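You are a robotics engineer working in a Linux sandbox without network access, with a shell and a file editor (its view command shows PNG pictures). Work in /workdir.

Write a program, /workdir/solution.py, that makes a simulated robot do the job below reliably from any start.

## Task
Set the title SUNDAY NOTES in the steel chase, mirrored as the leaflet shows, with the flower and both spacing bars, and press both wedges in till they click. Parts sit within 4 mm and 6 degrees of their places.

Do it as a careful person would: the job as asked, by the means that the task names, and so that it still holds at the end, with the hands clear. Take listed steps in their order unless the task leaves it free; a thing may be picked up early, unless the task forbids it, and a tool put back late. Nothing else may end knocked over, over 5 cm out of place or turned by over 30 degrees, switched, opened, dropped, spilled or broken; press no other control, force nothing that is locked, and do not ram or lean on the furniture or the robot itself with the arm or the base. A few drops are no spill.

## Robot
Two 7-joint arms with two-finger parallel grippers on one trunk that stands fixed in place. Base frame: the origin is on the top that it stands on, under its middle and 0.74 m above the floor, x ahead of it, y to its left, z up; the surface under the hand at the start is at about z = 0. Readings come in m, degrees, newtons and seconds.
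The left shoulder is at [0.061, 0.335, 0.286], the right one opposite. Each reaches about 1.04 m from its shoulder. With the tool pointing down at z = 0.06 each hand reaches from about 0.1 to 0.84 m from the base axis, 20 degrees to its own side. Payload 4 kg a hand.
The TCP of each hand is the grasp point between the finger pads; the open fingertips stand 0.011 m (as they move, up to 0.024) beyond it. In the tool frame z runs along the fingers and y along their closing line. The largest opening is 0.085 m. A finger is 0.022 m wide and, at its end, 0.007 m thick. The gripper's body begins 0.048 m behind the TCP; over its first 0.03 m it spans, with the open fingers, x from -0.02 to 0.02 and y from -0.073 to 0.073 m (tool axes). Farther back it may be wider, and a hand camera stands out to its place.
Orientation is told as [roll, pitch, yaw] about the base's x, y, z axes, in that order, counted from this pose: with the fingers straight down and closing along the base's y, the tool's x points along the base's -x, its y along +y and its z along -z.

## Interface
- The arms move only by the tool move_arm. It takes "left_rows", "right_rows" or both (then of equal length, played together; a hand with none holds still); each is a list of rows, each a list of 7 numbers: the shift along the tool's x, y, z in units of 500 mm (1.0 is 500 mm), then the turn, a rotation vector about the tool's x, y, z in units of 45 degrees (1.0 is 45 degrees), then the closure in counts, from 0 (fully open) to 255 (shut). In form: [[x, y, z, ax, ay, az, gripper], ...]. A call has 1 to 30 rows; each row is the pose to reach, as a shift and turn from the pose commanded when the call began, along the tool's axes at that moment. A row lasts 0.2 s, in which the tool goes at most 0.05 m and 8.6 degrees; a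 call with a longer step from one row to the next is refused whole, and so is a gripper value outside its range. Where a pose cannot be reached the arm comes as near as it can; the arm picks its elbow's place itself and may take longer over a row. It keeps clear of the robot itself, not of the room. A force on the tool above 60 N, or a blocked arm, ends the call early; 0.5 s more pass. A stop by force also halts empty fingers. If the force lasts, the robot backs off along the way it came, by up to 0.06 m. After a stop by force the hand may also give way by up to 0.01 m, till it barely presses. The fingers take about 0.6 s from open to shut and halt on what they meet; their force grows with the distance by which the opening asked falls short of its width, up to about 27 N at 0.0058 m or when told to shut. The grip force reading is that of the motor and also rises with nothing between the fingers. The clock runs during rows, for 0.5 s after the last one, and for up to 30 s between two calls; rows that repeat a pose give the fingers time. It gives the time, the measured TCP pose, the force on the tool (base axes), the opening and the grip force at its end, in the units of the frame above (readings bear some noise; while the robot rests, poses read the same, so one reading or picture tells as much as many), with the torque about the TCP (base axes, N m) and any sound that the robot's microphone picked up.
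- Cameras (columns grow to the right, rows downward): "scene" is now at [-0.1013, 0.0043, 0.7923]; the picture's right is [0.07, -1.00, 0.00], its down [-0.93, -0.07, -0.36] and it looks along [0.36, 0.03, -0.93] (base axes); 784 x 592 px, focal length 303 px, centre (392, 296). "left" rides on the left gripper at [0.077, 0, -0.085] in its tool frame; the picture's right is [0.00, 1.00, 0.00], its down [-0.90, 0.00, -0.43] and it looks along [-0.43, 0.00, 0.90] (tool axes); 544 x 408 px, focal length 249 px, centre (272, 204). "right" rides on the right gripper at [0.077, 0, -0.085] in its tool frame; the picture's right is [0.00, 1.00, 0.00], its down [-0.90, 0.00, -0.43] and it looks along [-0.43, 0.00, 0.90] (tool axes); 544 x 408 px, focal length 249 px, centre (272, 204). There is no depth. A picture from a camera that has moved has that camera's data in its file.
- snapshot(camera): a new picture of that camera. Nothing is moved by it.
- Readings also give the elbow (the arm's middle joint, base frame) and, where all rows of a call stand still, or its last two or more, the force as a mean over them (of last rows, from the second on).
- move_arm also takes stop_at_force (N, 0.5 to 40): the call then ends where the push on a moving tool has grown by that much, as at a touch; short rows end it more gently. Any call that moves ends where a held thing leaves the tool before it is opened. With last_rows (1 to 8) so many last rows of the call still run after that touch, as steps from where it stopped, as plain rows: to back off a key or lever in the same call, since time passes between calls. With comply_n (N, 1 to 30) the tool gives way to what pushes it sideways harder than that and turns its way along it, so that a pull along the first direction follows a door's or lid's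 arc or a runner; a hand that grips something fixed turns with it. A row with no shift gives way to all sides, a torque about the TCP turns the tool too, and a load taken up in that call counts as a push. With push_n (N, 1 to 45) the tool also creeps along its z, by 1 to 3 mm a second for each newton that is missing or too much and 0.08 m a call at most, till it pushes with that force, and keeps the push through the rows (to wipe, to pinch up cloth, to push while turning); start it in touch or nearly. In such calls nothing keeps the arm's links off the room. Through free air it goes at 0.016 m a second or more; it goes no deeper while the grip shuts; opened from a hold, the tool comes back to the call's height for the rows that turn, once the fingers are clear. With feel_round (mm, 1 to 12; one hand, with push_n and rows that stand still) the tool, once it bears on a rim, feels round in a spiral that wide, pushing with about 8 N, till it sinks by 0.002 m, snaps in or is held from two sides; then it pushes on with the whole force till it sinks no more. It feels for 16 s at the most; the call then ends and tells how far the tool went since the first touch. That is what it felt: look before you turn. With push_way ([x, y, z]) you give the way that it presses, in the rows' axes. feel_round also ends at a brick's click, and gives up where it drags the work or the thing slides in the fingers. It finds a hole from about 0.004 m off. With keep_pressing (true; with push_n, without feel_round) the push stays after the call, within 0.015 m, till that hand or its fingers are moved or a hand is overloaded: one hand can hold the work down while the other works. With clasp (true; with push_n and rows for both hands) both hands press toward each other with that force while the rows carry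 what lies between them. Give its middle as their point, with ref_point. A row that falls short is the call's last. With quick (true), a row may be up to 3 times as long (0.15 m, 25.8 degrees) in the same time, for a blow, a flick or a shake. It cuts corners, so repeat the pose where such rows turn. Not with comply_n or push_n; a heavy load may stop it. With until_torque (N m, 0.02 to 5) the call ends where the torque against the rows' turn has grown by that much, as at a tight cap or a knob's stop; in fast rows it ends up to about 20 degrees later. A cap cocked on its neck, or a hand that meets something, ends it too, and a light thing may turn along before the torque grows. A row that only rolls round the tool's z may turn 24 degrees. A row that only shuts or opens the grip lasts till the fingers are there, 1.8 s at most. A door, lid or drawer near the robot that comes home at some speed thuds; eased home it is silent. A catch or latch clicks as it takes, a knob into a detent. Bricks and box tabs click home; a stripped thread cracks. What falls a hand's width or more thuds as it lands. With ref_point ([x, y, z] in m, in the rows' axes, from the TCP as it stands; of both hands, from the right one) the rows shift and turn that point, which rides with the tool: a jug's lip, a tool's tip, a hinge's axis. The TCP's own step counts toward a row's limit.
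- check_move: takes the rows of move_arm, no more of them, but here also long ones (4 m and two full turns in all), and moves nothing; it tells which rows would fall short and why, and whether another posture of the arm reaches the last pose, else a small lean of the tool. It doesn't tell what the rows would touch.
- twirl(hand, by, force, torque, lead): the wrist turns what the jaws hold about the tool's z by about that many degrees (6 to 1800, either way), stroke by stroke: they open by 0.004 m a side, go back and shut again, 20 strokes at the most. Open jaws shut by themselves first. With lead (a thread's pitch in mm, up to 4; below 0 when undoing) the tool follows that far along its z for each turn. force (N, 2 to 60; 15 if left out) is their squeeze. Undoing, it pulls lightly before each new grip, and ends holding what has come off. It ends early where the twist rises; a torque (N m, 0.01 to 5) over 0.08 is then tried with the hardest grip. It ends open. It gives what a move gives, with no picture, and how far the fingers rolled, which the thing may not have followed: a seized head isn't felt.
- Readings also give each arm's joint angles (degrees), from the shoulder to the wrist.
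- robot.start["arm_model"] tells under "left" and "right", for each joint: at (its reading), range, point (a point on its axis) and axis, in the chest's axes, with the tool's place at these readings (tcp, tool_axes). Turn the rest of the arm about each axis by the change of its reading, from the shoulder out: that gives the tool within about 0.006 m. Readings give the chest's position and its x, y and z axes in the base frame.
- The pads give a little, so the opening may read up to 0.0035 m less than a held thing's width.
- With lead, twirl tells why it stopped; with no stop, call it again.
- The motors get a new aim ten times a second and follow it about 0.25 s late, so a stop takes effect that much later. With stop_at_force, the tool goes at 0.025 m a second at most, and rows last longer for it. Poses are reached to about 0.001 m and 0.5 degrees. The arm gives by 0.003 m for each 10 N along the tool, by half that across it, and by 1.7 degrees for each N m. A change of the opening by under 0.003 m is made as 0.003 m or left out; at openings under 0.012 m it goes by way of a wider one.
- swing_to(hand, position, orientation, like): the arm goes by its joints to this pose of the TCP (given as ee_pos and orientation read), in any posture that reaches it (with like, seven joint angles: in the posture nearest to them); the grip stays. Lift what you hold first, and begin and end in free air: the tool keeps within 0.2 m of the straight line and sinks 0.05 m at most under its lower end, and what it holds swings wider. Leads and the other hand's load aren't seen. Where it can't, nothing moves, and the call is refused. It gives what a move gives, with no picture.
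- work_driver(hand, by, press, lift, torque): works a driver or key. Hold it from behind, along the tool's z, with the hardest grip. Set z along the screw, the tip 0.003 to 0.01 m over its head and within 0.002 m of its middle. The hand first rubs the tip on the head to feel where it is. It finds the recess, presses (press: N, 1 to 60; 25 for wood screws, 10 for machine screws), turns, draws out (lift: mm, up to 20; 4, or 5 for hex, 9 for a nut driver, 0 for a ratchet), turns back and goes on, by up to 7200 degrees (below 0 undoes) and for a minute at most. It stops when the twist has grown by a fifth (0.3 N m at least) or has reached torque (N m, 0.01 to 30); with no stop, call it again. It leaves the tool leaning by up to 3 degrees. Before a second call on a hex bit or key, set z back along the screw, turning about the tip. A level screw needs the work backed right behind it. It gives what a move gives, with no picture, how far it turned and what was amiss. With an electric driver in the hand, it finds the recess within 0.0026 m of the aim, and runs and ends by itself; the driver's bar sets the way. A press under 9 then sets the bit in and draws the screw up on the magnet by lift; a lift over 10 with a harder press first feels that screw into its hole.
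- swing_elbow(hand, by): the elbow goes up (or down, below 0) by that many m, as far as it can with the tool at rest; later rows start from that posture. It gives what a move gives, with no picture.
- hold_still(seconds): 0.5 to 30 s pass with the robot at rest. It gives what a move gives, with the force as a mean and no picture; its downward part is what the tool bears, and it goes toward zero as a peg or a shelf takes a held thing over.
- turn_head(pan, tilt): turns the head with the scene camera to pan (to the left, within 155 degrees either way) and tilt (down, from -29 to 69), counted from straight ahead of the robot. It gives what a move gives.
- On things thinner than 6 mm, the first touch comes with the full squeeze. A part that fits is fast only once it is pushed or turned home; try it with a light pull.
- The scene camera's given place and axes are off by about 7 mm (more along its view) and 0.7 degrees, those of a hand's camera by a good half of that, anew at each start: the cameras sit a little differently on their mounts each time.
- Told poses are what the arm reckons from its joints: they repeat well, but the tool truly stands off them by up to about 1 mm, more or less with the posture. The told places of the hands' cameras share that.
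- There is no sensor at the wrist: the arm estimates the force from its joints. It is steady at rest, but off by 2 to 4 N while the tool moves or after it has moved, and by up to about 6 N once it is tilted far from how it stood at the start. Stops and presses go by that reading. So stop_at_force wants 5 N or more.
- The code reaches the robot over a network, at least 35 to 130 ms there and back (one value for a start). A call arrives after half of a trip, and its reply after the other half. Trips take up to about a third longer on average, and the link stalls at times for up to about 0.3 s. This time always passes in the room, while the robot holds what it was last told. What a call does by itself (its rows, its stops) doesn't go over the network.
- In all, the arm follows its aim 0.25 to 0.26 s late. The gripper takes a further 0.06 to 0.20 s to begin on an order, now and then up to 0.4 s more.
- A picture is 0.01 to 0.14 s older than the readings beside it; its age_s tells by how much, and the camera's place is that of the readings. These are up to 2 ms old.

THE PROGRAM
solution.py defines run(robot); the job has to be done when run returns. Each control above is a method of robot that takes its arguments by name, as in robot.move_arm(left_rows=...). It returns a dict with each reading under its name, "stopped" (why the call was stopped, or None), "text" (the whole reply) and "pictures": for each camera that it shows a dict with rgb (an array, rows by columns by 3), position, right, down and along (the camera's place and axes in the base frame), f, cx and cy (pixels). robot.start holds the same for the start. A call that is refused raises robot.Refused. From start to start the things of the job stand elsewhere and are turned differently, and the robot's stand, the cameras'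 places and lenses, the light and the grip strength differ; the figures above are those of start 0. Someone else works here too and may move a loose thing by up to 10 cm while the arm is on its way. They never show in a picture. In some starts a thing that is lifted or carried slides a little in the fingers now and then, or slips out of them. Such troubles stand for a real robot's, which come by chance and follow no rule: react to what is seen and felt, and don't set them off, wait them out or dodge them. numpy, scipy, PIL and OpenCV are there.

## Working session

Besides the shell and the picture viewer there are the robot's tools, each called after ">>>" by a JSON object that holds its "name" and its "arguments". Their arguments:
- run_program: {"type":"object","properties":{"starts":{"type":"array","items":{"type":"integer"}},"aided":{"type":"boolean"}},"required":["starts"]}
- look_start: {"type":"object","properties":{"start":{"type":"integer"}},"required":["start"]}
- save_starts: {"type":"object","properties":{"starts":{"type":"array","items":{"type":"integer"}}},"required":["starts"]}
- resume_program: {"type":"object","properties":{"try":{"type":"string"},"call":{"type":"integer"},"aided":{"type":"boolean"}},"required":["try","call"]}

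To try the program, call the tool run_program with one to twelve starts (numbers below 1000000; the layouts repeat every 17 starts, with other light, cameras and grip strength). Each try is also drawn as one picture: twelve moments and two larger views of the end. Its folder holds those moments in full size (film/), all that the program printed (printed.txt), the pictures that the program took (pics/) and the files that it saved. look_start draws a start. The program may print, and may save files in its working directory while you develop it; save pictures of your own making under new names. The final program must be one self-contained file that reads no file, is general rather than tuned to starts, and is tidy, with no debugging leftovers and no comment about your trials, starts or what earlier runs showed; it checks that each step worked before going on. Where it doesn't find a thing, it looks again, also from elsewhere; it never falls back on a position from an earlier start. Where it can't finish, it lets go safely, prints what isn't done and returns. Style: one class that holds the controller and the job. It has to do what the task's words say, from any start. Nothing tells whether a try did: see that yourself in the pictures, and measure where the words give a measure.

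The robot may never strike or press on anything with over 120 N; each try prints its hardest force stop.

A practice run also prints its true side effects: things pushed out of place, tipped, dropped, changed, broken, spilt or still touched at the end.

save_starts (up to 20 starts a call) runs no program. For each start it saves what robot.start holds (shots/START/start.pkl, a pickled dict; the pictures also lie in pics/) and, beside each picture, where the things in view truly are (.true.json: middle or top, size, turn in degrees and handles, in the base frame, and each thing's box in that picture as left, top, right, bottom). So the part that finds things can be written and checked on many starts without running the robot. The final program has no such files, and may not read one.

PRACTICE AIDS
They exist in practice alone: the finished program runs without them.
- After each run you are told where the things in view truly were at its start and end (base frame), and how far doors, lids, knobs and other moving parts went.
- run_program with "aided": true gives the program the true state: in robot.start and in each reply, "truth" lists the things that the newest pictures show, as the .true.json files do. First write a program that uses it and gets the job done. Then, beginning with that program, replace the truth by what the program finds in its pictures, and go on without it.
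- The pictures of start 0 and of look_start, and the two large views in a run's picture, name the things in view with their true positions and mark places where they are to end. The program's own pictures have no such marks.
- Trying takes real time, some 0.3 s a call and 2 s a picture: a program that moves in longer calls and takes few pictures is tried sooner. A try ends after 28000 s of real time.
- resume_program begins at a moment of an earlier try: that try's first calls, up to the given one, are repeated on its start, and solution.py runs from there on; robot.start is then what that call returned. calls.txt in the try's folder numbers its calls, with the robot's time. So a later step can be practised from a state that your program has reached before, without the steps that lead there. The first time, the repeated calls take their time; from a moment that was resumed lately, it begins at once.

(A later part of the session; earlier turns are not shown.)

```bash
cd /workdir && cat src/e_class.py src/f_see.py
```

```text
class Typesetter:
    """The controller of both arms, and the job."""

    def __init__(self, robot):
        self.robot, self.state = robot, robot.start
        self.arms = {hand: arm_model(robot.start, hand) for hand in HANDS}
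        self.aim = {hand: self.tool(hand) for hand in HANDS}
        self.opening = {hand: self.state[hand + '_grip_width'] for hand in HANDS}
        self.load = dict.fromkeys(HANDS)
        self.busy, self.resting = set(HANDS), {hand: self.joints(hand) for hand in HANDS}
        self.lenses, self.mounts, self.colours, self.camera_offsets = {}, {}, {}, {hand: [] for hand in HANDS}
        self.chase = self.scene_chase = self.leaflet = self.overview = None
        self.chases, self.parts, self.tried, self.astray = {}, [], [], []
        self.seated = self.clicks = self.detours = self.mishaps = 0
        self.in_doubt = False

    # ------------------------------------------------------------ controls

    def call(self, name, **arguments):
        reply = getattr(self.robot, name)(**arguments)
        self.state = {**self.state, **reply}
        self.clicks += any(sound in str(reply.get('heard')) for sound in ('snap', 'click'))
        return self.state['stopped']

    def tool(self, hand):
        rot = Rotation.from_euler('xyz', self.state[hand + '_orientation'], degrees=True).as_matrix()
        return frame(rot, self.state[hand + '_ee_pos']) @ FINGERS_DOWN

    def joints(self, hand):
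        return np.array(self.state[hand + '_joint angles'])

    def rows(self, hand, poses):
        steps = offset(self.aim[hand], np.array(poses))
        for before, spin in zip(steps[:, 3:], steps[1:, 3:]):
            spin[:] = min(spin, spin - 2 * np.pi * unit(spin), key=lambda vector: norm(vector - before))
        steps /= [0.5] * 3 + [np.pi / 4] * 3
        closure = int(round(255 * np.clip(1 - self.opening[hand] / FULL_OPENING, 0, 1)))
        return {hand + '_rows': [[*map(float, step), closure] for step in steps]}

    def move(self, hand, corners, step=0.04, **options):
        """Moves the tool straight from pose to pose. Returns why it did not get there, or None."""
        poses = [self.aim[hand]]
        for corner in corners:
            distance, angle = apart(poses[-1], corner)
            poses.extend(between(poses[-1], corner, int(np.ceil(max(distance / step, angle / 7.5, 1e-3)))))
        for first in range(1, len(poses), 20):
            batch = poses[first:first + 20]
            stopped = self.call('move_arm', **self.rows(hand, batch), **options)
            reached, pressing = near(batch[-1], self.tool(hand), 0.005, 3), norm(self.state[hand + '_force']) > 8
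            if stopped or not (reached or pressing):
                self.aim[hand] = self.tool(hand)
            else:
                self.aim[hand] = batch[-1] if pressing or options else between(batch[-1], self.tool(hand), 5)[0]
            if stopped or not reached:
                return stopped or 'the arm fell short'
        return None

    def go(self, hand, corners, **options):
        stopped = self.move(hand, corners, **options)
        if stopped:
            raise RuntimeError(stopped)

    def set_opening(self, hand, opening):
        if abs(opening - self.opening[hand]) > 0.001:
            self.opening[hand] = opening
            self.call('move_arm', **self.rows(hand, [self.aim[hand]] * 2))

    def swing(self, hand, stops):
        """Goes by the joints through some postures, in short pieces so that the way is known."""
        for stop in stops:
            start = self.joints(hand)
            pieces = int(np.abs(stop - start)[:6].max() // 50) + 1
            for joints in np.linspace(start, stop, pieces + 1)[1:]:
                pose = forward(self.arms[hand], joints)[0]
                angles = Rotation.from_matrix((pose @ FINGERS_DOWN)[:3, :3]).as_euler('xyz', degrees=True)
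                stopped = self.call('swing_to', hand=hand, position=pose[:3, 3].tolist(),
                                    orientation=angles.tolist(), like=joints.tolist())
                self.aim[hand] = self.tool(hand)
                if stopped or np.abs(self.joints(hand) - joints).max() > 20:
                    raise RuntimeError(stopped or 'the arm took another posture')

    # ------------------------------------------------------------ free space

    def arm_boxes(self, hand, margin=0.0):
        """An arm as it stands while it is not at work."""
        tool, points, _ = forward(self.arms[hand], self.resting[hand])
        return [rod(points[1], points[3], 0.055 + margin), rod(points[3], points[5], 0.05 + margin),
                rod(points[5], mapped(tool, [(0, 0, -0.16)])[0], 0.045 + margin),
                (tool @ shift(0.02, 0, -0.075), (0.075, 0.075, 0.095), margin)]

    def trunk_boxes(self, margin=0.0):
        columns = [rod(arm.points[1] * (1, 1, 0), arm.points[1], 0.05 + margin) for arm in self.arms.values()]
        return [*columns, (shift(z=0.02), (0.02, 0.02, 0.005), 0.028), (shift(z=0.09), (0.07, 0.02, 0.01), 0.012),
                rod((0, 0, 0.05), (-0.15, 0, 0.75), 0.02), (shift(-0.13, 0, 0.8), (0.03, 0.03, 0.03), 0.05)]

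    def room_boxes(self):
        """The walls behind and left of the table, and the leaflet with its stand."""
        boxes = [(self.chase @ shift(y=TABLE[1][1] + 0.5), (3, 0.5, 3), 0.02),
                 (self.chase @ shift(x=TABLE[0][0] - 0.55), (0.5, 3, 3), 0.02)]
        if self.leaflet is not None:
            sheet = self.leaflet @ turn('x', 90 - LEAFLET_LEAN) @ shift(0, LEAFLET_LENGTH / 2, -0.002)
            boxes += [(sheet, (LEAFLET_WIDTH / 2, LEAFLET_LENGTH / 2, 0.002), 0.008),
                      (self.leaflet @ shift(0, 0.15, 0.11), (LEAFLET_WIDTH / 2, 0.04, 0.11), 0.008)]
        return boxes

    def tall_boxes(self, hand):
        return [*self.trunk_boxes(0.011), *self.room_boxes(), *self.arm_boxes(other(hand), 0.02)]

    def part_boxes(self, skip=None):
        return boxes_of(part for part in [*self.parts, *self.seated_parts()] if part is not skip)

    def rim_boxes(self):
        middle, half = np.add(OUTSIDE, POCKET) / 2, np.subtract(OUTSIDE, POCKET) / 2
        boxes = [(shift(side * middle[0], 0, RIM / 2), (half[0], OUTSIDE[1], RIM / 2)) for side in (-1, 1)]
        boxes += [(shift(0, side * middle[1], RIM / 2), (OUTSIDE[0], half[1], RIM / 2)) for side in (-1, 1)]
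        boxes += [(shift(side * (OUTSIDE[0] + 0.01), 0, 0.004), (0.01, 0.01, 0.004)) for side in (-1, 1)]
        return [(self.chase @ pose, half, 0) for pose, half in boxes]

    def shape(self, hand):
        """The hand as it is now, with what it holds."""
        return shape_of(self.opening[hand], self.load[hand])

    def hand_gap(self, hand, tools, shape, skip=None):
        centres = mapped(tools, shape.centres)
        boxes = [*self.tall_boxes(hand), *self.rim_boxes(), *self.part_boxes(skip)]
        return np.minimum(gap(centres, shape.radii, boxes), (centres[..., 2] - shape.radii).min(-1) - BOARD)

    def way_gap(self, hand, tools, shape, skip=None):
        """The least room for a hand along a way; a load also has to stay over the table."""
        room = self.hand_gap(hand, tools, shape, skip).min()
        if shape.loaded:
            places = (inv(self.chase) @ tools)[..., :2, 3]
            room = min(room, (places - TABLE[0]).min(), (TABLE[1] - places).min())
        return room

    def arm_gap(self, hand, joints):
        return gap(*arm_spheres(self.arms[hand], joints), self.tall_boxes(hand))

    def free_postures(self, hand, pose):
        joints = postures(self.arms[hand], pose)
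        return joints[self.arm_gap(hand, joints) > 0.005] if len(joints) else joints

    # ------------------------------------------------------------ ways through the air

    def sweeps(self, hand, start, goal, shape):
        """Tool paths from pose to pose, as corners, the best first. A load stays low, and beside the work if it can."""
        first, last = raised(start, shape), raised(goal, shape)
        quaternion = Rotation.from_matrix(last[:3, :3] @ first[:3, :3].T).as_quat(canonical=True)
        short = np.degrees(2 * np.arctan2(quaternion[2], quaternion[3]))
        middle, shoulder = (first[:3, 3] + last[:3, 3]) / 2, self.arms[hand].points[1]
        vias = [middle, shoulder + 0.45 * unit((middle - shoulder) * (1, 1, 0) + (0.05, 0, 0)), *mapped(self.chase, VIAS)]
        work = [(pose, half + (0, 0, 1), 0) for pose, half, _ in boxes_of(self.seated_parts())]
        paths, costs = [], []
        for yaw, via, rise, steady in product((short, short - np.copysign(360, short)), vias, (0, 0.04, 0.15), (1, 0)):
            shares = np.linspace(0, 1, 7) if steady else np.clip(np.linspace(-0.25, 1.25, 7), 0, 1)
            turns = turn('z', yaw * shares) @ first @ nudge(np.outer(shares, offset(first, turn('z', -yaw) @ last)))
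            ends, via = (first[:3, 3], last[:3, 3]), np.array([*via[:2], middle[2]])
            places = [*np.linspace(ends[0], via, 3, endpoint=False), *np.linspace(via, ends[1], 4)] if steady \
                else [ends[0], *[via] * 5, ends[1]]
            corners = raised(frame(turns[:, :3, :3], places), shape, CARRY_HEIGHT + rise)
            paths.append([start, *corners, goal])
            lengths, legs = norm(np.subtract(ends, via), axis=1), np.linspace(ends, [via] * 2, 20)[..., None, :]
            risk = shape.loaded and 6 * rise + 0.08 * (gap(via[None], 0, [(self.chase, (*OUTSIDE, 1), 0)]) < 0.02) \
                + 4 * (gap(legs, 0, work) < 0.012).mean(0) @ lengths
            costs.append(lengths.sum() + abs(yaw) / 900 + 0.05 * (not steady) + 2 * rise + risk)
        return np.array(paths)[np.argsort(costs)]

    def routes(self, hand, joints, corners, shape, skip=None):
        """Clear tool paths from the first of some poses to the second, from where the arm can go on through the rest.

        Yields the corners of each whole path, and the posture at its end.
        """
        paths = self.sweeps(hand, *corners[:2], shape)
        paths = np.concatenate([paths, np.tile(np.reshape(corners[2:], (-1, 4, 4)), (len(paths), 1, 1, 1))], 1)
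        for batch in (paths[:6], paths[6:]):
            tools = between(batch[:, :-1], batch[:, 1:], 4).reshape(len(batch), -1, 4, 4)
            courses, fine = track(self.arms[hand], joints, tools)
            for index in np.flatnonzero(fine):
                if self.arm_gap(hand, courses[index, 4:]).min() > 0 \
                        and self.way_gap(hand, tools[index, 4:28], shape, skip) > 0.002 \
                        and self.way_gap(hand, tools[index, 28:32], shape, skip) > 0:
                    yield batch[index], courses[index, -1]

    def possible(self, hand, corners):
        """Whether the robot itself finds that it can go through some poses, the first being where it is."""
        poses = between(corners[:-1], corners[1:], min(3, 30 // (len(corners) - 1))).reshape(-1, 4, 4)
        return hand + ' hand would fall short' not in self.robot.check_move(**self.rows(hand, poses))

    def sweep_to(self, hand, goal, onward=(), suits=None):
        """Goes to a pose along a tool path. Tells if it could."""
        routes = self.routes(hand, self.joints(hand), [self.aim[hand], goal, *onward], self.shape(hand))
        for corners, joints in islice(routes, 4):
            if (suits is None or suits(joints)) and self.possible(hand, corners):
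                self.go(hand, corners[1:9], step=0.03 if self.load[hand] else 0.04)
                return True
        return False

    def joint_way(self, hand, start, ends):
        """Postures that lead clear of everything from one posture to one of some others, or None."""
        arm, shape, chance = self.arms[hand], self.shape(hand), np.random.default_rng(self.mishaps)
        arm_room = min(0, self.arm_gap(hand, start) - 0.003)
        hand_room = min(0.004, self.way_gap(hand, forward(arm, start)[0], shape) - 0.002)

        def clear(first, second):
            joints = np.linspace(first, second, int(np.abs(first - second).max() // 3) + 3)[1:]
            return self.arm_gap(hand, joints).min() > arm_room \
                and self.way_gap(hand, forward(arm, joints)[0], shape) > hand_room

        for end in ends:
            if clear(start, end):
                return [end]
        trees = [[start]], [[end] for end in ends]
        for attempt in range(200 if len(ends) else 0):
            shares = chance.dirichlet((1, 1, 1), 7).T
            via = (shares * (start, ends[attempt % len(ends)], PARKED)).sum(0) + chance.normal(0, 5 + attempt / 8, 7)
            via = np.clip(via, *arm.limits.T)
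            if not clear(via, via):
                continue
            links = [next((way for way in sorted(tree, key=lambda way: effort(way[-1], via))[:3]
                           if clear(way[-1], via)), None) for tree in trees]
            if all(links):
                return [*links[0][1:], via, *links[1][::-1]]
            for tree, link in zip(trees, links):
                if link:
                    tree.append([*link, via])
        return None

    def swing_to_any(self, hand, ends):
        """Lifts the hand and goes by the joints to one of some postures. Tells if it could."""
        for height in (0.14, CARRY_HEIGHT + 0.02, CARRY_HEIGHT):
            lift = between(self.aim[hand], raised(self.aim[hand], self.shape(hand), height), 4)
            course, fine = track(self.arms[hand], self.joints(hand), lift[None])
            if fine[0] and self.way_gap(hand, lift[1:], self.shape(hand)) > 0.004:
                break
        stops = self.joint_way(hand, course[0, -1], ends)
        if stops:
            if apart(self.aim[hand], lift[-1])[0] > 0.002:
                self.move(hand, lift[-1:])
            self.swing(hand, stops)
        return bool(stops)

    def swing_over(self, hand, goal, onward=(), suits=None):
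        """Goes by the joints to above a pose, and then down to it. Tells if it could."""
        arm = self.arms[hand]
        for height in (0.12, CARRY_HEIGHT):
            top = raised(goal, self.shape(hand), height)
            seeds = self.free_postures(hand, top)
            if not len(seeds) or self.way_gap(hand, between(goal, top, 4), self.shape(hand)) < 0:
                continue
            corners = np.array([top, top, goal, *onward])
            tools = between(corners[:-1], corners[1:], 4).reshape(-1, 4, 4)
            courses, fine = track(arm, seeds, np.tile(tools, (len(seeds), 1, 1, 1)))
            courses = courses[fine & (self.arm_gap(hand, courses).min(1) > 0)]
            order = np.argsort(effort(self.joints(hand), courses[:, 3]) + strain(arm, courses[:, 3]))
            ends = (course[3] for course in courses[order[:8]] if suits is None or suits(course[-1]))
            if self.swing_to_any(hand, list(islice(ends, 3))):
                if not self.possible(hand, corners[1:]):
                    return False
                self.go(hand, [goal])
                return True
        return False

    def travel(self, hand, goal, onward=(), suits=None):
        """Brings the tool to a pose from which it can go on through some more, into a posture that suits."""
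        self.park(other(hand))
        self.busy.add(hand)
        return self.sweep_to(hand, goal, onward, suits) or self.swing_over(hand, goal, onward, suits)

    def park(self, hand):
        """Folds an arm up high over its own shoulder."""
        if hand in self.busy:
            roll = np.clip(self.joints(hand)[6], -120, 120)
            ends = [PARKED + (inward, 0, 0, 0, 0, 0, roll) for inward in (-15, 0, 15, 30)]
            yaw = yaw_of(self.aim[hand] @ FINGERS_DOWN)
            middle = shift(0.4, self.arms[hand].points[1, 1] / 2, 0.2) @ turn('z', yaw) @ FINGERS_DOWN
            if not (self.swing_to_any(hand, ends) or self.sweep_to(hand, middle) and self.swing_to_any(hand, ends)):
                raise RuntimeError(f'the {hand} arm has no clear way up')
            self.busy.discard(hand)
            self.resting[hand] = self.joints(hand)

    # ------------------------------------------------------------ looking

    def view(self, camera, picture=None):
        """A new picture, with the camera's true place, what of the robot hides it, and colours against the table's."""
        if picture is None:
            self.call('snapshot', camera=camera)
            picture = self.state['pictures'][camera]
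        view = make_view(picture)
        self.lenses[camera] = {'f': view.f, 'centre': view.centre, 'size': view.size}
        if camera == 'scene':
            view.cover = [*self.trunk_boxes()[:-1], *self.arm_boxes('left'), *self.arm_boxes('right')]
        else:
            view.tool = view.pose @ inv(CAMERA_MOUNT)
            self.camera_offsets[camera].append(self.tool(camera)[:3, 3] - view.tool[:3, 3])
            view.tool[:3, 3] += np.mean(self.camera_offsets[camera], 0)
            if camera not in self.mounts:
                self.mounts[camera] = camera_mount(view)[0]
            view.pose = view.tool @ self.mounts[camera]
            opening = self.load[camera].width if self.load[camera] else self.state[camera + '_grip_width']
            view.cover = [*self.trunk_boxes(), *gripper_boxes(view.tool, opening)]
        if camera not in self.colours:
            if self.chase is None:
                self.colours[camera] = table_colour(view, grid(np.arange(0, 0.55, 0.015), np.arange(-0.3, 0.3, 0.015), [0]))
            else:
                self.colours[camera] = table_colour(view, self.table_points(0.015), self.room_boxes())
        view.logs, view.tones = view.logs - self.colours[camera], {}
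        return view

    def table_points(self, spacing):
        return mapped(self.chase, grid(*[np.arange(low + spacing, high, spacing) for low, high in zip(*TABLE)], [0]))

    def scan(self, picture=None):
        """Finds the chase and the leaflet with the head's camera, which turns to either side if need be."""
        ahead, tilt = self.robot.start['head pan, tilt']
        for pan in (ahead, ahead + 30, ahead - 30):
            if abs(self.state['head pan, tilt'][0] - pan) > 1:
                self.call('turn_head', pan=pan, tilt=tilt)
            self.overview, picture = self.view('scene', picture), None
            chase = find_chase(self.overview)
            if chase is not None:
                leaflet, share = find_leaflet(self.overview, chase)
                self.chase = self.scene_chase = chase
                self.leaflet = leaflet if share > 0.3 or self.leaflet is None else self.leaflet
                return True
        return False

    def sight_chase(self, hand):
        """Looks at the whole chase with a hand, whose own errors then go into its idea of where the chase is."""
        for distances in ((0.22, 0.26, 0.3), (0.28, 0.34), (0.2,)):
            view = self.look_at('chase', self.chase @ shift(z=RIM / 2), distances, [hand])
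            found = view and find_chase(view)
            if found is not None and near(found, self.chase, 0.06, 10):
                self.chase = self.chases[hand] = self.fit_chase(view, found, 0.004)
                return view
        return None

    def fit_chase(self, view, pose, lengthwise, boxes=()):
        """The chase's pose in a view, near a given one; `lengthwise` tells how far it may stray along x."""
        sigma = np.array([lengthwise, 0.002, 0.0003, 0.002, 0.002, 0.02])
        pose, share = fit_edges([view], chase_edges, pose, sigma, (3, 3, 2, 2), [*self.part_boxes(), *boxes])
        if share < 0.3:
            raise RuntimeError('the chase does not show where it should')
        return frame(at=pose[:3, 3]) @ turn('z', yaw_of(pose))

    def notice(self, view):
        """Brings the list of loose parts up to date with a picture."""
        boxes = self.room_boxes()
        seated, old = self.seated_parts(), list(self.parts)
        found = [new for new in find_parts(view, self.chase, boxes, seated)
                 if not any(new.kind == part.kind and apart(new.pose, part.pose)[0] < 0.01 for part in seated)]
        for new in sorted(found, key=lambda part: not part.sure):
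            alike = [part for part in (old if new.sure else self.parts) if colour_of(part.kind) == colour_of(new.kind)]
            twin = min(alike, key=lambda part: distance_to(part, new), default=None)
            if twin is None or distance_to(twin, new) > (0.004 if twin.sure and new.sure else 0.022):
                self.parts.append(Record(**vars(new), looks=0, fails=0))
                continue
            old = [part for part in old if part is not twin]
            if twin.kind == 'wedge' and twin.sure and abs(twin.pose[2, 2]) > 0.7 and 'merit' in vars(new):
                same = judged(view, 'wedge', twin.pose, boxes)
                new = same if same.fits and same.merit > new.merit - 0.35 else new
            if (new.sure, 1.25 * new.quality) >= (twin.sure, twin.quality):
                vars(twin).update(vars(new))
        for part in old:
            poses = [shift(*step) @ part.pose for step in grid(*[(-0.012, 0.012)] * 2, [0])]
            if min(in_sight(view, part.kind, pose, boxes) for pose in poses) < 0.9:
                continue
            if view.f / norm(view.pose[:3, 3] - part.pose[:3, 3]) > LEAST_SCALE:
                same = judged(view, part.kind, part.pose, [*boxes, *boxes_of(seated), *self.rim_boxes()])
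                if same.fits and part.kind != 'block':
                    part.pose, part.sure = same.pose, True
                else:
                    self.forget(part)
            elif part.sure and in_sight(view, part.kind, part.pose, [*boxes, *boxes_of([*found, *seated])]) > 0.9:
                self.forget(part)

    def forget(self, part):
        self.parts = [known for known in self.parts if known is not part]

    def look_at(self, kind, pose, distances=(0.17, 0.22), hands=HANDS):
        """Brings a hand's camera over a thing, as straight above it as may be. Returns the view, or None."""
        yaw, lean, slant, distance = grid(np.arange(0, 360, 30), (0, 15, -15, 30, -30, 45, 60), (8, 22, 33), distances).T
        sight = distance[:, None] * np.c_[-np.sin(np.radians(slant)), 0 * slant, np.cos(np.radians(slant))]
        tools = frame(at=pose[:3, 3]) @ turn('z', yaw) @ FINGERS_DOWN @ turn('y', lean) \
            @ frame(at=-CAMERA_MOUNT[:3, 3] - sight)
        costs = ((lean - slant) / 25) ** 2 + np.abs(lean) / 60 + 8 * distance + slant / 60
        choices = []
        for hand in hands:
            clear = self.hand_gap(hand, tools, shape_of(FULL_OPENING)) > 0.012
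            fine = (index for index in np.argsort(costs) if clear[index] and len(self.free_postures(hand, tools[index]))
                    and self.would_show(hand, tools[index], kind, pose))
            choices += [(costs[index] + self.toil(hand, tools[index]), hand, index) for index in islice(fine, 30)]
        for _, hand, index in sorted(choices)[:10]:
            self.opening[hand] = FULL_OPENING
            if self.travel(hand, tools[index]):
                return self.view(hand)
        return None

    def would_show(self, hand, tool, kind, pose):
        view = Record(pose=tool @ CAMERA_MOUNT, **self.lenses[hand], cover=gripper_boxes(tool, FULL_OPENING))
        boxes = [*self.trunk_boxes(), *self.room_boxes()]
        return all(in_sight(view, kind, shift(*step) @ pose, boxes) > 0.9 for step in grid(*[(-0.008, 0.008)] * 2, [0]))

    def examine(self, part):
        """Takes a close look at a part; another one, if that has not helped before."""
        part.looks += 1
        distances = ((0.17, 0.22), (0.2, 0.26), (0.15,))[part.looks % 3 - 1]
        view = self.look_at(part.kind, part.pose, distances) or self.look_at('block', part.pose)
        if view:
            self.notice(view)

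    def survey(self):
        """Looks over the table with the head, both arms being out of the way."""
        for hand in HANDS:
            self.park(hand)
        view = self.view('scene')
        view.pose = self.chase @ inv(self.scene_chase) @ view.pose
        self.notice(view)
        return view

    def comb(self):
        """Looks over the whole table with the hands' cameras, one place at a time, the least seen first."""
        places = mapped(self.chase, grid(np.arange(-0.6, 0.61, 0.15), np.arange(-0.28, 0.36, 0.12), [0.01]))
        while len(places):
            hidden = ~visible(self.overview, places, self.room_boxes())
            place = places[(norm(places - self.chase[:3, 3], axis=1) - 0.3 * hidden).argmin()]
            view = self.look_at('block', shift(*place), (0.26, 0.3))
            left = norm(places - place, axis=1) > 0.01
            if view:
                self.notice(view)
                left &= np.array([in_sight(view, 'bar', shift(*spot)) < 1 for spot in places])
                yield
            places = places[left]
```

```bash
cd /workdir && cat src/g_hands.py; cat src/z_run.py
```

```text
    # ------------------------------------------------------------ choosing grasps

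    def toil(self, hand, tool):
        """How much work it is to bring the tool to a pose; infinite where the arm cannot get there."""
        joints = self.free_postures(hand, tool)
        work = effort(self.joints(hand), joints) / 2 + strain(self.arms[hand], joints)
        return work.min(initial=np.inf) + 0.4 * (other(hand) in self.busy)

    def holds(self, part, pose, grasps):
        """The grasps with which a hand can take a part that lies at a pose, the best first."""
        pose = grounded(part.kind, pose)
        poses = twins(part.kind, pose) if pose[2, 2] > 0.7 else [pose]
        choices = []
        for pose, grasp, hand in product(poses, grasps, HANDS):
            tool = pose @ grasp.pose
            toil = self.toil(hand, tool)
            if toil == np.inf or not len(self.free_postures(hand, tool @ HOVER)):
                continue
            way = np.array([tool, tool @ shift(z=-0.015), tool @ HOVER])
            spare = next((spare for spare in (0.016, 0.008)
                          if self.hand_gap(hand, way, shape_of(grasp.width + spare), part).min() > 0.0002), None)
            standoff = spare and next((step for step in STANDOFFS if len(self.free_postures(hand, tool @ step))
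                                       and self.hand_gap(hand, tool @ step, shape_of(0.05)) > 0.008), None)
            if standoff is not None:
                tries = sum(hand == used and near(tool, aim, 0.015, 20) for used, aim in self.tried)
                choices.append(Record(hand=hand, pose=pose, grasp=grasp, opening=grasp.width + spare, standoff=standoff,
                                      load=Record(kind=part.kind, width=grasp.width, pose=squared(inv(grasp.pose))),
                                      cost=grasp.cost + toil + (spare < 0.01) + tries ** 2, spots=None))
        return sorted(choices, key=lambda hold: hold.cost)

    def can_put(self, hand, part, width, tools):
        return all(len(self.free_postures(hand, tool)) for tool in (tools[0], tools[-1])) \
            and self.hand_gap(hand, np.array(tools), shape_of(width + 0.004), part).min() > 0

    def setting_holds(self, part, pose):
        """The holds with which a part can go straight into the next slot of its kind."""
        kind, slot = next((entry for entry in SLOTS[self.seated:] if entry[0] == part.kind), SLOTS[0])
        way = self.chase @ slot @ way_in(kind)[[0, -1]]
        choices = [hold for hold in self.holds(part, pose, setting_grasps(kind, slot)) if hold.hand in self.chases
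                   and self.can_put(hold.hand, part, hold.grasp.width, way @ hold.grasp.pose)]
        for hold in choices:
            hold.targets = [way @ hold.grasp.pose]
            hold.cost += self.toil(hold.hand, hold.targets[0][0]) / 2
        return sorted(choices, key=lambda hold: hold.cost)

    def shifting_holds(self, part, pose, roll, wanted=lambda pose: True):
        """The holds with which a part can be moved, or rolled by a quarter turn, to wanted poses on free spots."""
        spots = self.free_spots(part.kind, part)
        grasps = (rolling_grasps if roll else moving_grasps)(part.kind, pose)
        for hold in self.holds(part, pose, grasps)[:24]:
            hold.rest = hold.grasp.box @ turn('y', -90 * roll)
            places = self.places_for(hold.hand, hold.load, hold.rest, hold.pose @ hold.grasp.pose, spots, part)
            hold.spots = list(islice((place for place in places if not near(place, pose, 0.04, 25) and wanted(place)), 3))
            hold.targets = [[shift(z=0.025) @ tool, tool] for tool in (spot @ hold.grasp.pose for spot in hold.spots)]
            if hold.spots:
                yield hold

    def free_spots(self, kind, skip=None):
        """Poses on the table or on a board with room for a part and a hand around them, and how awkward each is."""
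        size = HALF_SIZES[kind] * (1, 1, 0) if kind == 'bar' else np.array([0.017, 0.017, 0])
        choices = grid(np.arange(-0.42, 0.43, 0.035), np.arange(-0.245, 0.18, 0.035), [0], np.arange(0, 360, 30))
        spots = self.chase @ frame(at=choices[:, :3]) @ turn('z', choices[:, 3])
        points = mapped(spots, grid(np.linspace(-1, 1, 5), (-1, 0, 1), [0]) * (size + (0.012, 0.012, 0)))
        blue = sample(tone(self.overview, 'blue'), project(self.overview, points))
        table, board = (np.abs(blue) < 0.13).mean(1), ((blue > 0.2) & (blue < 0.6)).mean(1)
        spots[:, 2, 3] += BOARD * (board > table)
        boxes = [*self.part_boxes(skip), *self.rim_boxes(), (self.chase, (*POCKET, RIM), 0)]
        tall = gap(points, 0, [*self.trunk_boxes(), *self.room_boxes()])
        room = np.minimum(gap(points, 0, boxes), tall - 0.05)
        reach = np.array([norm(spots[:, :2, 3] - arm.points[1, :2], axis=1) for arm in self.arms.values()])
        awkward = np.maximum(0, np.abs(reach - 0.47) - 0.1)
        costs = norm(choices[:, :2], axis=1) + 4 * awkward.min(0) + awkward.max(0) - 4 * np.minimum(room, 0.04) \
            - 2 * np.minimum(tall, 0.15) + 0.05 * board
        fine = visible(self.overview, points).all(1) & (np.minimum(table, board) < 0.1) & (room > 0.012)
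        return Record(poses=spots[fine], costs=costs[fine])

    def places_for(self, hand, load, rest, start, spots, skip=None):
        """Poses on free spots, with the part's frame `rest` level, at which a hand can leave its load."""
        poses = spots.poses @ shift(z=np.abs(rest[:3, 2]) @ HALF_SIZES[load.kind]) @ inv(rest)
        tools = poses @ inv(load.pose)
        wrists = norm(tools[:, :3, 3] - WRIST_LENGTH * tools[:, :3, 2] - self.arms[hand].points[1], axis=1)
        distances, angles = apart(start, tools)
        costs = spots.costs + distances / 3 + angles / 600 + 3 * np.maximum(0, np.abs(wrists - 0.52) - 0.12)
        fine = (poses[index] for index in np.argsort(costs)[:300] if self.can_put(
            hand, skip, load.width + 0.012, [shift(z=0.025) @ tools[index], tools[index] @ HOVER, tools[index]]))
        return islice(fine, 30)

    def leads_on(self, part, hold, joints):
        """Whether a tool path leads from a grasp, made in a given posture, to one of the hold's targets."""
        tool, shape = hold.pose @ hold.grasp.pose, shape_of(0, hold.load)
        return any(any(self.routes(hold.hand, joints, [tool, *target], shape, part)) for target in hold.targets)

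    def handy(self, part, pose):
        """Whether a part that lay at a pose could be set, or else rolled, from there without lifting it high."""
        if pose[2, 2] > 0.7 and part.kind == 'block':
            return True
        holds = self.setting_holds(part, pose) if pose[2, 2] > 0.7 else self.shifting_holds(part, pose, True)
        for hold in islice(holds, 3):
            joints = self.free_postures(hold.hand, hold.pose @ hold.grasp.pose)
            if self.leads_on(part, hold, joints[strain(self.arms[hold.hand], joints).argmin()]):
                return True
        return False

    # ------------------------------------------------------------ taking and putting down

    def approach(self, part, holds, low):
        """Brings a hand near a part for the first of some holds to which there is a way, and returns that hold.

        If the part is to stay low, the arm takes a posture from which it can carry it along a tool path.
        """
        for hold in islice(holds, 8):
            tool, self.opening[hold.hand] = hold.pose @ hold.grasp.pose, hold.opening
            suits = partial(self.leads_on, part, hold) if low else None
            if self.travel(hold.hand, tool @ hold.standoff, [tool @ HOVER, tool], suits):
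                self.tried.append((hold.hand, tool))
                return hold
        return None

    def take(self, part, hold):
        """Measures a part in two pictures, grips it and lifts it. Tells if it lay as planned for."""
        hand, kind, grasp = hold.hand, part.kind, hold.grasp
        views, before = [self.view(hand)], part.pose
        self.notice(views[0])
        pose = min(twins(kind, part.pose), key=lambda twin: apart(hold.pose, twin)[1])
        if part.kind != kind or not any(part is known for known in self.parts) or apart(hold.pose, pose)[1] > 15:
            return False
        boxes = [*self.part_boxes(part), *self.rim_boxes()]
        starts = grid(*[(0, -0.003, 0.003)] * 2, [0]) if part.pose is before else [(0, 0, 0)]
        pose = fit_part(views, kind, pose, looseness(pose, 0.002, 0.05), boxes, starts)[0]
        self.go(hand, [levelled(kind, pose) @ grasp.pose @ HOVER])
        views.append(self.view(hand))
        pose = fit_part(views, kind, pose, looseness(pose, 0.004, 0.15), boxes)[0]
        pose, share = fit_part(views, kind, levelled(kind, pose), looseness(pose, 0.004, 1e-4), boxes)
        part.sure, part.quality = False, 0
        if share < 0.5:
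            return False
        part.pose = pose = grounded(kind, pose, -0.001)
        tool = pose @ grasp.pose
        self.go(hand, [tool @ shift(z=-0.03)])
        self.go(hand, [tool], step=0.005, stop_at_force=12)
        self.set_opening(hand, 0)
        self.load[hand] = Record(kind=kind, width=grasp.width, pose=squared(inv(self.tool(hand)) @ pose))
        self.forget(part)
        self.check_grip(hand)
        self.go(hand, [shift(z=0.015) @ self.aim[hand]], step=0.008)
        self.check_grip(hand)
        return True

    def holding(self, hand):
        return -0.0055 < self.state[hand + '_grip_width'] - self.load[hand].width < 0.0045

    def check_grip(self, hand):
        if not self.holding(hand):
            raise RuntimeError(f'the {self.load[hand].kind} is not in the {hand} hand')

    def let_go(self, hand, spare):
        """Opens the fingers and draws them back. The part counts as a loose one that lies where it was left."""
        load, self.load[hand] = self.load[hand], None
        part = loose(load.kind, self.tool(hand) @ load.pose)
        self.parts.append(part)
        self.set_opening(hand, load.width + spare)
        self.move(hand, [self.aim[hand] @ shift(z=-0.02)], step=0.01)
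        return part

    def put_aside(self, hand, rest, planned=()):
        """Puts the load down with its frame `rest` level, at one of some planned poses or else on any free spot."""
        load = self.load[hand]
        poses = [*planned, *islice(self.places_for(hand, load, rest, self.aim[hand], self.free_spots(load.kind)), 8)]
        for go_to, pose in product((self.sweep_to, self.swing_over), poses):
            tool = pose @ inv(load.pose)
            if self.can_put(hand, None, load.width + 0.012, [tool]) and go_to(hand, shift(z=0.025) @ tool, [tool]):
                self.check_grip(hand)
                self.move(hand, [shift(z=0.008) @ tool], step=0.005, stop_at_force=12)
                self.move(hand, [shift(z=-0.001) @ tool], step=0.002, stop_at_force=8)
                self.check_grip(hand)
                if self.tool(hand)[2, 3] - tool[2, 3] > 0.012:
                    self.parts.append(loose('block', pose))
                    raise RuntimeError(f'something lies under the {load.kind}')
                part = self.let_go(hand, 0.016)
                part.pose, part.sure = pose, load.kind != 'block'
                return
        raise RuntimeError(f'no room to put the {load.kind} down')


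def run(robot):
    Typesetter(robot).work()
```

```bash
cd /workdir && cat src/h_job.py; cat dev/trace.py
```

```text
    # ------------------------------------------------------------ setting

    def seated_parts(self):
        return [Record(kind=kind, pose=self.chase @ slot) for kind, slot in SLOTS[:self.seated]]

    def measure_load(self, hand, view):
        """Finds how the part lies in the fingers now."""
        load = self.load[hand]
        pose, grip = view.tool @ load.pose, shift(*(inv(load.pose) @ shift(z=0.018))[:3, 3])
        if load.kind == 'bar':
            sigma, starts = np.array([0.0005, 0.0007, 0.0003, 0.005, 0.02, 0.005]), [(0, 0, 0)]
        else:
            sigma = np.array([0.003, 0.0007, 0.001, 0.01, 0.1, 0.01])
            starts = grid((0, -0.003, 0.003), [0], (0, -0.004)) @ pose[:3, :3].T
        pose, share = fit_part([view], load.kind, pose, sigma, (), starts, grip)
        flipped = pose @ turn('x', 180)
        if load.kind == 'wedge' and fit_part([view], 'wedge', flipped, sigma, (), starts)[1] > share + 0.1:
            load.pose = inv(view.tool) @ flipped
            raise RuntimeError('the wedge is upside down')
        if share < 0.45:
            raise RuntimeError(f'the {load.kind} has shifted in the hand')
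        load.pose = inv(view.tool) @ pose

    def guide(self, hand, poses, slack=0.003):
        """Moves the load gently through some poses; it may meet something only that near to one of them."""
        for tool in poses @ inv(self.load[hand].pose):
            stopped = self.move(hand, [tool], step=0.003, stop_at_force=15)
            self.check_grip(hand)
            if stopped and apart(tool, self.tool(hand))[0] > slack:
                raise RuntimeError(stopped)

    def feel(self, hand, seat, goal):
        """Moves the load towards a pose in a slot's frame till it meets something, and returns its pose there."""
        load = self.load[hand]
        stopped = self.move(hand, [seat @ goal @ inv(load.pose)], step=0.001, stop_at_force=8)
        pose = inv(seat) @ self.tool(hand) @ load.pose
        self.check_grip(hand)
        if not (stopped or apart(pose, goal)[0] > 0.0015) or apart(pose, goal)[0] > 0.007:
            raise RuntimeError(f'the {load.kind} does not touch where it should')
        return pose

    def lay_bar(self, hand, seat):
        """Lines a bar up against the letters, lowers its free end, feels for the rim with it and lowers the other."""
        self.guide(hand, seat @ np.array([slanted(-4, -4, 26, 26), slanted(-4, -4, 16, 16), slanted(-4, -2, 16, 16)]))
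        touch = self.feel(hand, seat, slanted(-4, 3.5, 16, 16) @ turn('z', 0.5))
        seat = seat @ shift(y=touch[1, 3] - 0.0006) @ turn('z', yaw_of(touch))
        self.guide(hand, seat @ np.array([slanted(-4, 0, 16, 16), slanted(-4, 0, 16, 0), slanted(-2, 0, 15, 0)]))
        touch = self.feel(hand, seat, slanted(5, 0, 15, 0))
        self.guide(hand, seat @ shift(x=touch[0, 3] - 0.0005) @ way_in('bar')[-1:])

    def set_part(self, hand):
        """Carries the load into the next slot, and checks that it sits there."""
        kind, slot = SLOTS[self.seated]
        load, way, clicks = self.load[hand], way_in(kind), self.clicks
        tools = self.chase @ slot @ way @ inv(load.pose)
        if not self.travel(hand, tools[0], tools[-1:]):
            raise RuntimeError(f'no way to the slot of the {kind}')
        self.check_grip(hand)
        view = self.view(hand)
        self.measure_load(hand, view)
        self.chase = self.fit_chase(view, self.chases[hand], 0.0002, [(view.tool @ load.pose, HALF_SIZES[kind], 0.001)])
        seat = self.chase @ slot
        if kind == 'bar':
            self.lay_bar(hand, seat)
        else:
            self.guide(hand, seat @ way[1:], 0.009 if kind == 'wedge' else 0.003)
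        part = self.let_go(hand, 0.005)
        for force in (20, 28, 36) * (kind == 'wedge'):
            self.press(hand, seat @ shift(z=HALF_SIZES[kind][2]), force)
            if self.clicks > clicks:
                break
        self.move(hand, [shift(z=0.025) @ self.aim[hand]])
        if not (self.clicks > clicks if kind == 'wedge' else self.sits(self.view(hand), self.seated)):
            raise RuntimeError(f'the {kind} does not sit in its place')
        self.count_in(part)

    def count_in(self, part):
        """Notes that a part sits in the next slot. A full row is to be inspected before its bar goes in."""
        self.forget(part)
        self.seated, self.detours = self.seated + 1, 0
        self.in_doubt |= self.seated < len(SLOTS) and SLOTS[self.seated][0] == 'bar'

    def press(self, hand, spot, force):
        """Presses straight down on a spot with the lowest edge of the shut fingers, and lifts them again."""
        rot = self.aim[hand][:3, :3]
        tool = frame(rot, spot[:3, 3]) @ shift(0.009 * np.clip(rot[2, 0] / 0.08, -1, 1), 0, -tip_reach(0.012))
        self.go(hand, [shift(z=0.015) @ tool])
        self.set_opening(hand, 0)
        self.move(hand, [shift(z=-0.002) @ tool], step=0.002, stop_at_force=8)
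        self.call('move_arm', **self.rows(hand, [self.aim[hand]] * 6), push_n=force, push_way=(-rot[2]).tolist())
        self.call('move_arm', **self.rows(hand, between(self.aim[hand], shift(z=0.035) @ self.aim[hand], 7)))
        self.aim[hand] = self.tool(hand)

    def sits(self, view, index):
        """Whether a view shows a part in its slot."""
        kind, seat = SLOTS[index][0], self.chase @ SLOTS[index][1]
        others = [part for place, part in enumerate(self.seated_parts()) if place != index]
        boxes = [*boxes_of(others), *self.rim_boxes()]
        if kind == 'bar':
            top = mapped(seat, grid(*[np.linspace(0.003 - half, half - 0.003, 20) for half in HALF_SIZES[kind][:2]], [0.007]))
            blue = sample(tone(view, 'blue'), project(view, top[visible(view, top, boxes)])) > 0.5
            return blue.sum() > 0.9 * len(blue)
        pose, share = fit_part([view], kind, seat, looseness(seat, 0.002, 0.03), boxes)
        return share > 0.45 and near(seat, pose, 0.0035, 5) and sign_match(view, kind, pose) > 0.5

    def inspect(self):
        """Looks over the chase. Blocks that do not show in their places are set anew, unless a bar has shut them in."""
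        self.in_doubt, self.astray = False, [index for index in range(self.seated) if SLOTS[index][0] in OUTLINES]
        for distances in ((0.18, 0.22), (0.15,), (0.25,)):
            view = self.astray and self.look_at('bar', self.chase @ shift(z=RIM), distances, list(self.chases))
            if view:
                self.chase = self.fit_chase(view, self.chase, 0.002)
                self.astray = [index for index in self.astray if not self.sits(view, index)]
        open_row = [index for index in self.astray if all(kind != 'bar' for kind, _ in SLOTS[index:self.seated])]
        if open_row:
            self.parts += [loose(part.kind, part.pose) for part in self.seated_parts()[open_row[0]:]]
            self.seated, self.astray = open_row[0], []

    # ------------------------------------------------------------ the job

    def choose(self, kind):
        """A loose part of a kind, or a block that lies so that its sign does not show."""
        for _ in chain([None], self.searches()):
            while True:
                sure = [part for part in self.parts if part.sure and part.kind == kind]
                vague = [part for part in self.parts if not part.sure and part.looks < 3
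                         and colour_of(part.kind) == colour_of(kind)]
                sure.sort(key=lambda part: (part.fails, not face_up(part), apart(self.chase, part.pose)[0]))
                if sure and not (sure[0].fails and vague):
                    return sure[0]
                if not vague:
                    break
                here = next((self.aim[hand] for hand in self.busy), self.chase)
                self.examine(min(vague, key=lambda part: (part.looks, part.kind != kind, apart(here, part.pose)[0])))
            for part in self.parts:
                if part.sure and part.kind == 'block' and kind in OUTLINES:
                    return part
        self.mishaps += MOST_MISHAPS // 2
        raise RuntimeError(f'the {kind} is nowhere to be seen')

    def searches(self):
        yield self.survey()
        yield from self.comb()

    def options(self, part, due):
        """Lists of holds for a part, the best first, each with whether the part is to stay low on its way.

        A part that is due is set, and one that is not face up is rolled; else it goes to a handier spot first.
        """
        verdicts = {}

        def handy(pose):
            key = tuple(np.round(pose[:3], 3).ravel() + 0.0)
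            if key not in verdicts:
                verdicts[key] = self.handy(part, pose)
            return verdicts[key]

        def onward():
            if face_up(part):
                return self.setting_holds(part, part.pose) if due else []
            return self.shifting_holds(part, part.pose, True, handy)

        yield onward(), True
        if self.detours < 2 or not due:
            yield self.shifting_holds(part, part.pose, False, handy), True
        yield onward(), False
        yield self.shifting_holds(part, part.pose, False, handy), False
        if not face_up(part):
            yield self.shifting_holds(part, part.pose, True), False
        yield self.shifting_holds(part, part.pose, False), False

    def advance(self):
        """Does the next thing that has to be done: clears the chase, or brings the next part nearer to its slot."""
        kind, slot = SLOTS[self.seated]
        bed = [(self.chase, (*OUTSIDE, 1), 0)]
        strays = [part for part in self.parts if gap(corners_of(part.kind, part.pose), 0, bed) < 0.008
                  and (part.sure or part.looks < 3)]
        if self.in_doubt and not strays:
            return self.inspect()
        part = min(strays, key=lambda stray: (stray.fails, stray.kind == kind)) if strays else self.choose(kind)
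        if not part.sure or (part.quality < CLOSE_LOOK and not face_up(part) and part.looks < 2):
            return self.examine(part)
        if part.kind == kind != 'wedge' and any(near(self.chase @ slot, twin, 0.0025, 3) for twin in twins(kind, part.pose)):
            return self.count_in(part)
        for holds, low in self.options(part, part.kind == kind and len(strays) < 2):
            hold = self.approach(part, holds, low)
            if hold:
                break
        else:
            vars(part).update(vars(loose(part.kind, part.pose)), fails=part.fails + 1)
            raise RuntimeError(f'no hand can take the {part.kind}')
        if not self.take(part, hold):
            return None
        if hold.spots is None:
            return self.set_part(hold.hand)
        self.detours += not strays and np.array_equal(hold.rest, hold.grasp.box)
        return self.put_aside(hold.hand, hold.rest, hold.spots)

    def recover(self):
        """After a mishap: gets the hand clear and empty, and notes where a lost part may lie."""
        for hand in self.busy:
            load = self.load[hand]
            self.in_doubt |= bool(norm((self.aim[hand] - self.chase)[:2, 3]) < 0.15)
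            if load and not self.holding(hand):
                pose = resting(load.kind, np.eye(4), (self.aim[hand] @ load.pose)[:3, 3])
                self.parts.append(loose(load.kind, pose))
                self.load[hand] = None
                self.set_opening(hand, max(load.width, self.state[hand + '_grip_width']) + 0.008)
            self.move(hand, [raised(self.aim[hand], self.shape(hand))], step=0.015)
            if self.load[hand]:
                up = (self.aim[hand] @ load.pose @ QUARTER_TURNS)[:, 2, 2]
                self.put_aside(hand, QUARTER_TURNS[up.argmax()])

    def get_bearings(self):
        """Finds the chase and the leaflet, calibrates the cameras and looks over the table."""
        pictures = self.robot.start['pictures']
        if not self.scan(pictures['scene']):
            for hand in HANDS:
                self.move(hand, [shift(-0.1, -0.1 * self.arms[hand].side, 0.05) @ self.aim[hand]], stop_at_force=15)
                self.resting[hand] = self.joints(hand)
            if not self.scan():
                raise RuntimeError('the chase is nowhere to be seen')
        for hand in HANDS:
            self.view(hand, pictures[hand])
        for hand in HANDS:
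            self.park(hand)
        self.scan()
        hands = sorted(HANDS, key=lambda hand: -self.toil(hand, self.chase @ shift(z=0.1) @ FINGERS_DOWN))
        views = [view for view in map(self.sight_chase, hands) if view]
        if not views:
            raise RuntimeError('neither hand finds the chase')
        correction = self.chase @ inv(self.scene_chase)
        self.leaflet, self.overview.pose = correction @ self.leaflet, correction @ self.overview.pose
        for view in (self.overview, *views):
            self.notice(view)

    def attempt(self, step, *arguments):
        """Runs a step and tells if it went well."""
        try:
            step(*arguments)
            return True
        except (RuntimeError, self.robot.Refused) as trouble:
            print('Trouble:', trouble)
            self.mishaps += 1
            return False

    def wind_up(self, hand):
        """Leaves an arm empty and clear of the work."""
        if self.load[hand]:
            self.move(hand, [shift(z=-self.aim[hand][2, 3]) @ self.aim[hand]], step=0.005, stop_at_force=8)
            self.let_go(hand, 0.016)
        if self.chase is not None and not self.attempt(self.park, hand):
            self.move(hand, [raised(self.aim[hand], self.shape(hand), 0.12)], stop_at_force=15)

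    def work(self):
        if self.attempt(self.get_bearings):
            for _ in range(MOST_STEPS):
                if self.seated < len(SLOTS) and self.mishaps < MOST_MISHAPS and not self.attempt(self.advance):
                    while not self.attempt(self.recover) and self.mishaps < MOST_MISHAPS:
                        continue
            if not any(self.load.values()):
                self.attempt(self.inspect)
        for hand in sorted(HANDS, key=lambda hand: not self.load[hand]):
            self.attempt(self.wind_up, hand)
        undone = [NAMES.get(kind, kind) for index, (kind, _) in enumerate(SLOTS)
                  if index >= self.seated or index in self.astray]
        print('Not set: ' + ', '.join(undone) if undone else 'The title is set, and both wedges have clicked.')
import pickle, time, traceback, os
np.set_printoptions(suppress=True,linewidth=200,precision=1)
TN={'letter %s block'%k.lower():k for k in WIDTHS}; TN.update({'flower block':'*','spacing bar':'bar','locking wedge':'wedge'})
LOG=open('trace.txt','w')
def log(*a): print(*a,file=LOG,flush=True)
LAST=[0]
def fit_part(*a,_f=fit_part,**k):
    LAST[0]=_f(*a,**k); return LAST[0]
class Dev(Typesetter):
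    n=0; views=[]
    def t(self): return '%4.0f'%self.state['time_s']
    def call(self,name,**k):
        r=super().call(name,**k)
        extra={key:v for key,v in self.state.items() if 'hear' in key}
        if 'push_n' in k: h=[x for x in HANDS if x+'_rows' in k][0]; log(self.t(),'   push',k.get('push_n'),'z %.1f'%(1e3*self.state[h+'_ee_pos'][2]),np.array(self.state[h+'_force']))
        if r or extra: log(self.t(),'   !',name,(r or '')[:70],extra or '')
        for key in extra: del self.state[key]
        return r
    def view(self,camera,picture=None):
        v=super().view(camera,picture)
        if picture is None: self.n+=1; picture=self.state['pictures'][camera]
        v.n=self.n
        pickle.dump(dict(pic=picture,pose=v.pose,tool=getattr(v,'tool',None),cover=v.cover,colour=self.colours[camera],chase=self.chase,leaflet=self.leaflet,seated=self.seated,parts=self.parts,load=self.load,camera=camera),open('v%03d.pkl'%self.n,'wb'))
        return v
    def rel(self,pose): return (inv(self.chase)@pose)[:3,3]*1e3
    def notice(self,view):
        super().notice(view); log(self.t(),'  v%d:'%view.n,' '.join(p.kind+('' if p.sure else '?') for p in self.parts))
    def examine(self,part):
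        log(self.t(),'examine',part.kind,self.rel(part.pose),part.looks); super().examine(part)
    def swing(self,hand,stops):
        t=self.state['time_s']; super().swing(hand,stops); log(self.t(),'  swing','LOADED' if self.load[hand] else '',hand,'%.0f s'%(self.state['time_s']-t))
    def take(self,part,hold):
        g=hold.pose@hold.grasp.pose
        log(self.t(),'take',part.kind,hold.hand,self.rel(part.pose),'SET' if hold.spots is None else 'MOVE' if np.array_equal(hold.rest,hold.grasp.box) else 'ROLL','lean %.0f cost %.1f'%(np.degrees(np.arccos(min(1,-g[2,2]))),hold.cost))
        r=super().take(part,hold)
        log(self.t(),'  taken',r,'v%d'%self.n,part.pose[:3,3]*1e3,'tilt %.1f'%np.degrees(np.arccos(min(1,np.abs(part.pose[2,:3]).max()))),'width %.1f'%(1e3*self.state[hold.hand+'_grip_width'])); return r
    def put_aside(self,hand,*a):
        super().put_aside(hand,*a); log(self.t(),'  put aside',self.rel(self.parts[-1].pose))
    def measure_load(self,hand,view):
        a=self.load[hand].pose; super().measure_load(hand,view); o=offset(a,self.load[hand].pose); log(self.t(),'  v%d load moved'%view.n,o[:3]*1e3,np.degrees(o[3:]))
    def fit_chase(self,view,pose,*b):
        r=super().fit_chase(view,pose,*b); o=offset(pose,r); log(self.t(),'  v%d chase'%view.n,o[:3]*1e3,'%.2f'%np.degrees(o[5])); return r
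    def move(self,hand,corners,*a,**k):
        r=super().move(hand,corners,*a,**k); l=self.load[hand]
        if r and 'short' in r: log('     short:',offset(corners[-1],self.tool(hand))[:3]*1e3,self.joints(hand),np.array(self.state[hand+'_force']),[(k,str(v)[:150]) for k,v in self.state.items() if k not in self.robot.start and not any(w in k for w in ('taken','allow','mean','stopped in'))])
        if l and k.get('stop_at_force')==15 and l.kind in ('bar','wedge'):
            o=offset(self.chase@SLOTS[self.seated][1],self.tool(hand)@l.pose); log(self.t(),'    at',o[:3]*1e3,np.degrees(o[3:]),'force',np.array(self.state[hand+'_force'])@self.chase[:3,:3])
        return r
    def let_go(self,hand,spare):
        f=np.array(self.state[hand+'_force']); p=super().let_go(hand,spare); o=offset(self.chase@SLOTS[self.seated][1],p.pose)
        if norm(o[:3])<0.02: log(self.t(),'  let go',o[:3]*1e3,np.degrees(o[3:]),'force',f@self.chase[:3,:3])
        return p
    def inspect(self):
        self.quiet=[]; n=self.seated; super().inspect(); q=np.array(self.quiet or [[0]*4]); self.quiet=None
        log(self.t(),'inspect v%d'%self.n,n,'->',self.seated,self.astray,'worst mm %.1f yaw %.1f'%tuple(q[:,:2].max(0)),'share %.2f match %.2f'%tuple(q[:,2:].min(0)))
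    def feel(self,hand,seat,goal):
        r=super().feel(hand,seat,goal); log(self.t(),'    felt',r[:3,3]*1e3,'%.2f'%yaw_of(r),'force',np.array(self.state[hand+'_force'])@self.chase[:3,:3]); return r
    quiet=None
    def sits(self,view,index):
        kind,slot=SLOTS[index]; r=super().sits(view,index); p,s=LAST[0]
        if kind=='bar': log(self.t(),'  v%d sits bar'%view.n,r); return r
        if self.quiet is not None: o=offset(self.chase@slot,p); self.quiet.append((1e3*norm(o[:3]),abs(np.degrees(o[5])),s,sign_match(view,kind,p))); return r
        o=offset(self.chase@slot,p); log(self.t(),'  v%d sits'%view.n,kind,r,o[:3]*1e3,np.degrees(o[3:]),round(s,2),'%.2f'%sign_match(view,kind,p) if kind in OUTLINES else ''); return r
    def attempt(self,step,*a):
        def s(*a):
            try: step(*a)
            except (RuntimeError,self.robot.Refused):
                log(self.t(),'TROUBLE',traceback.format_exc().splitlines()[-1][:90],[l.split()[-1] for l in traceback.format_exc().splitlines() if l.startswith('  File')][1:]); raise
        return super().attempt(s,*a)
def run(robot):
    d=Dev(robot)
    try: d.work()
    except Exception: log(traceback.format_exc()); print(traceback.format_exc()[-600:])
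    T=robot.snapshot(camera='scene').get('truth') or []; E=[]
    for k,s in SLOTS[:d.seated]:
        P=d.chase@s; c=[t for t in T if TN.get(t['name'])==k]
        if c:
            t=min(c,key=lambda t:norm(t['centre']-P[:3,3])); sym=180 if k in REVERSIBLE else 360
            E.append((1e3*norm(t['centre']-P[:3,3]),abs((t['yaw']-yaw_of(P)+sym/2)%sym-sym/2),t['tilt']))
    print('truth of',len(E),'worst mm/yaw/tilt',np.max(E,0) if E else '','clicks',d.clicks)
    print('seated',d.seated,'time',d.t(),'pictures',d.n,'cpu %.0f'%time.process_time())
```

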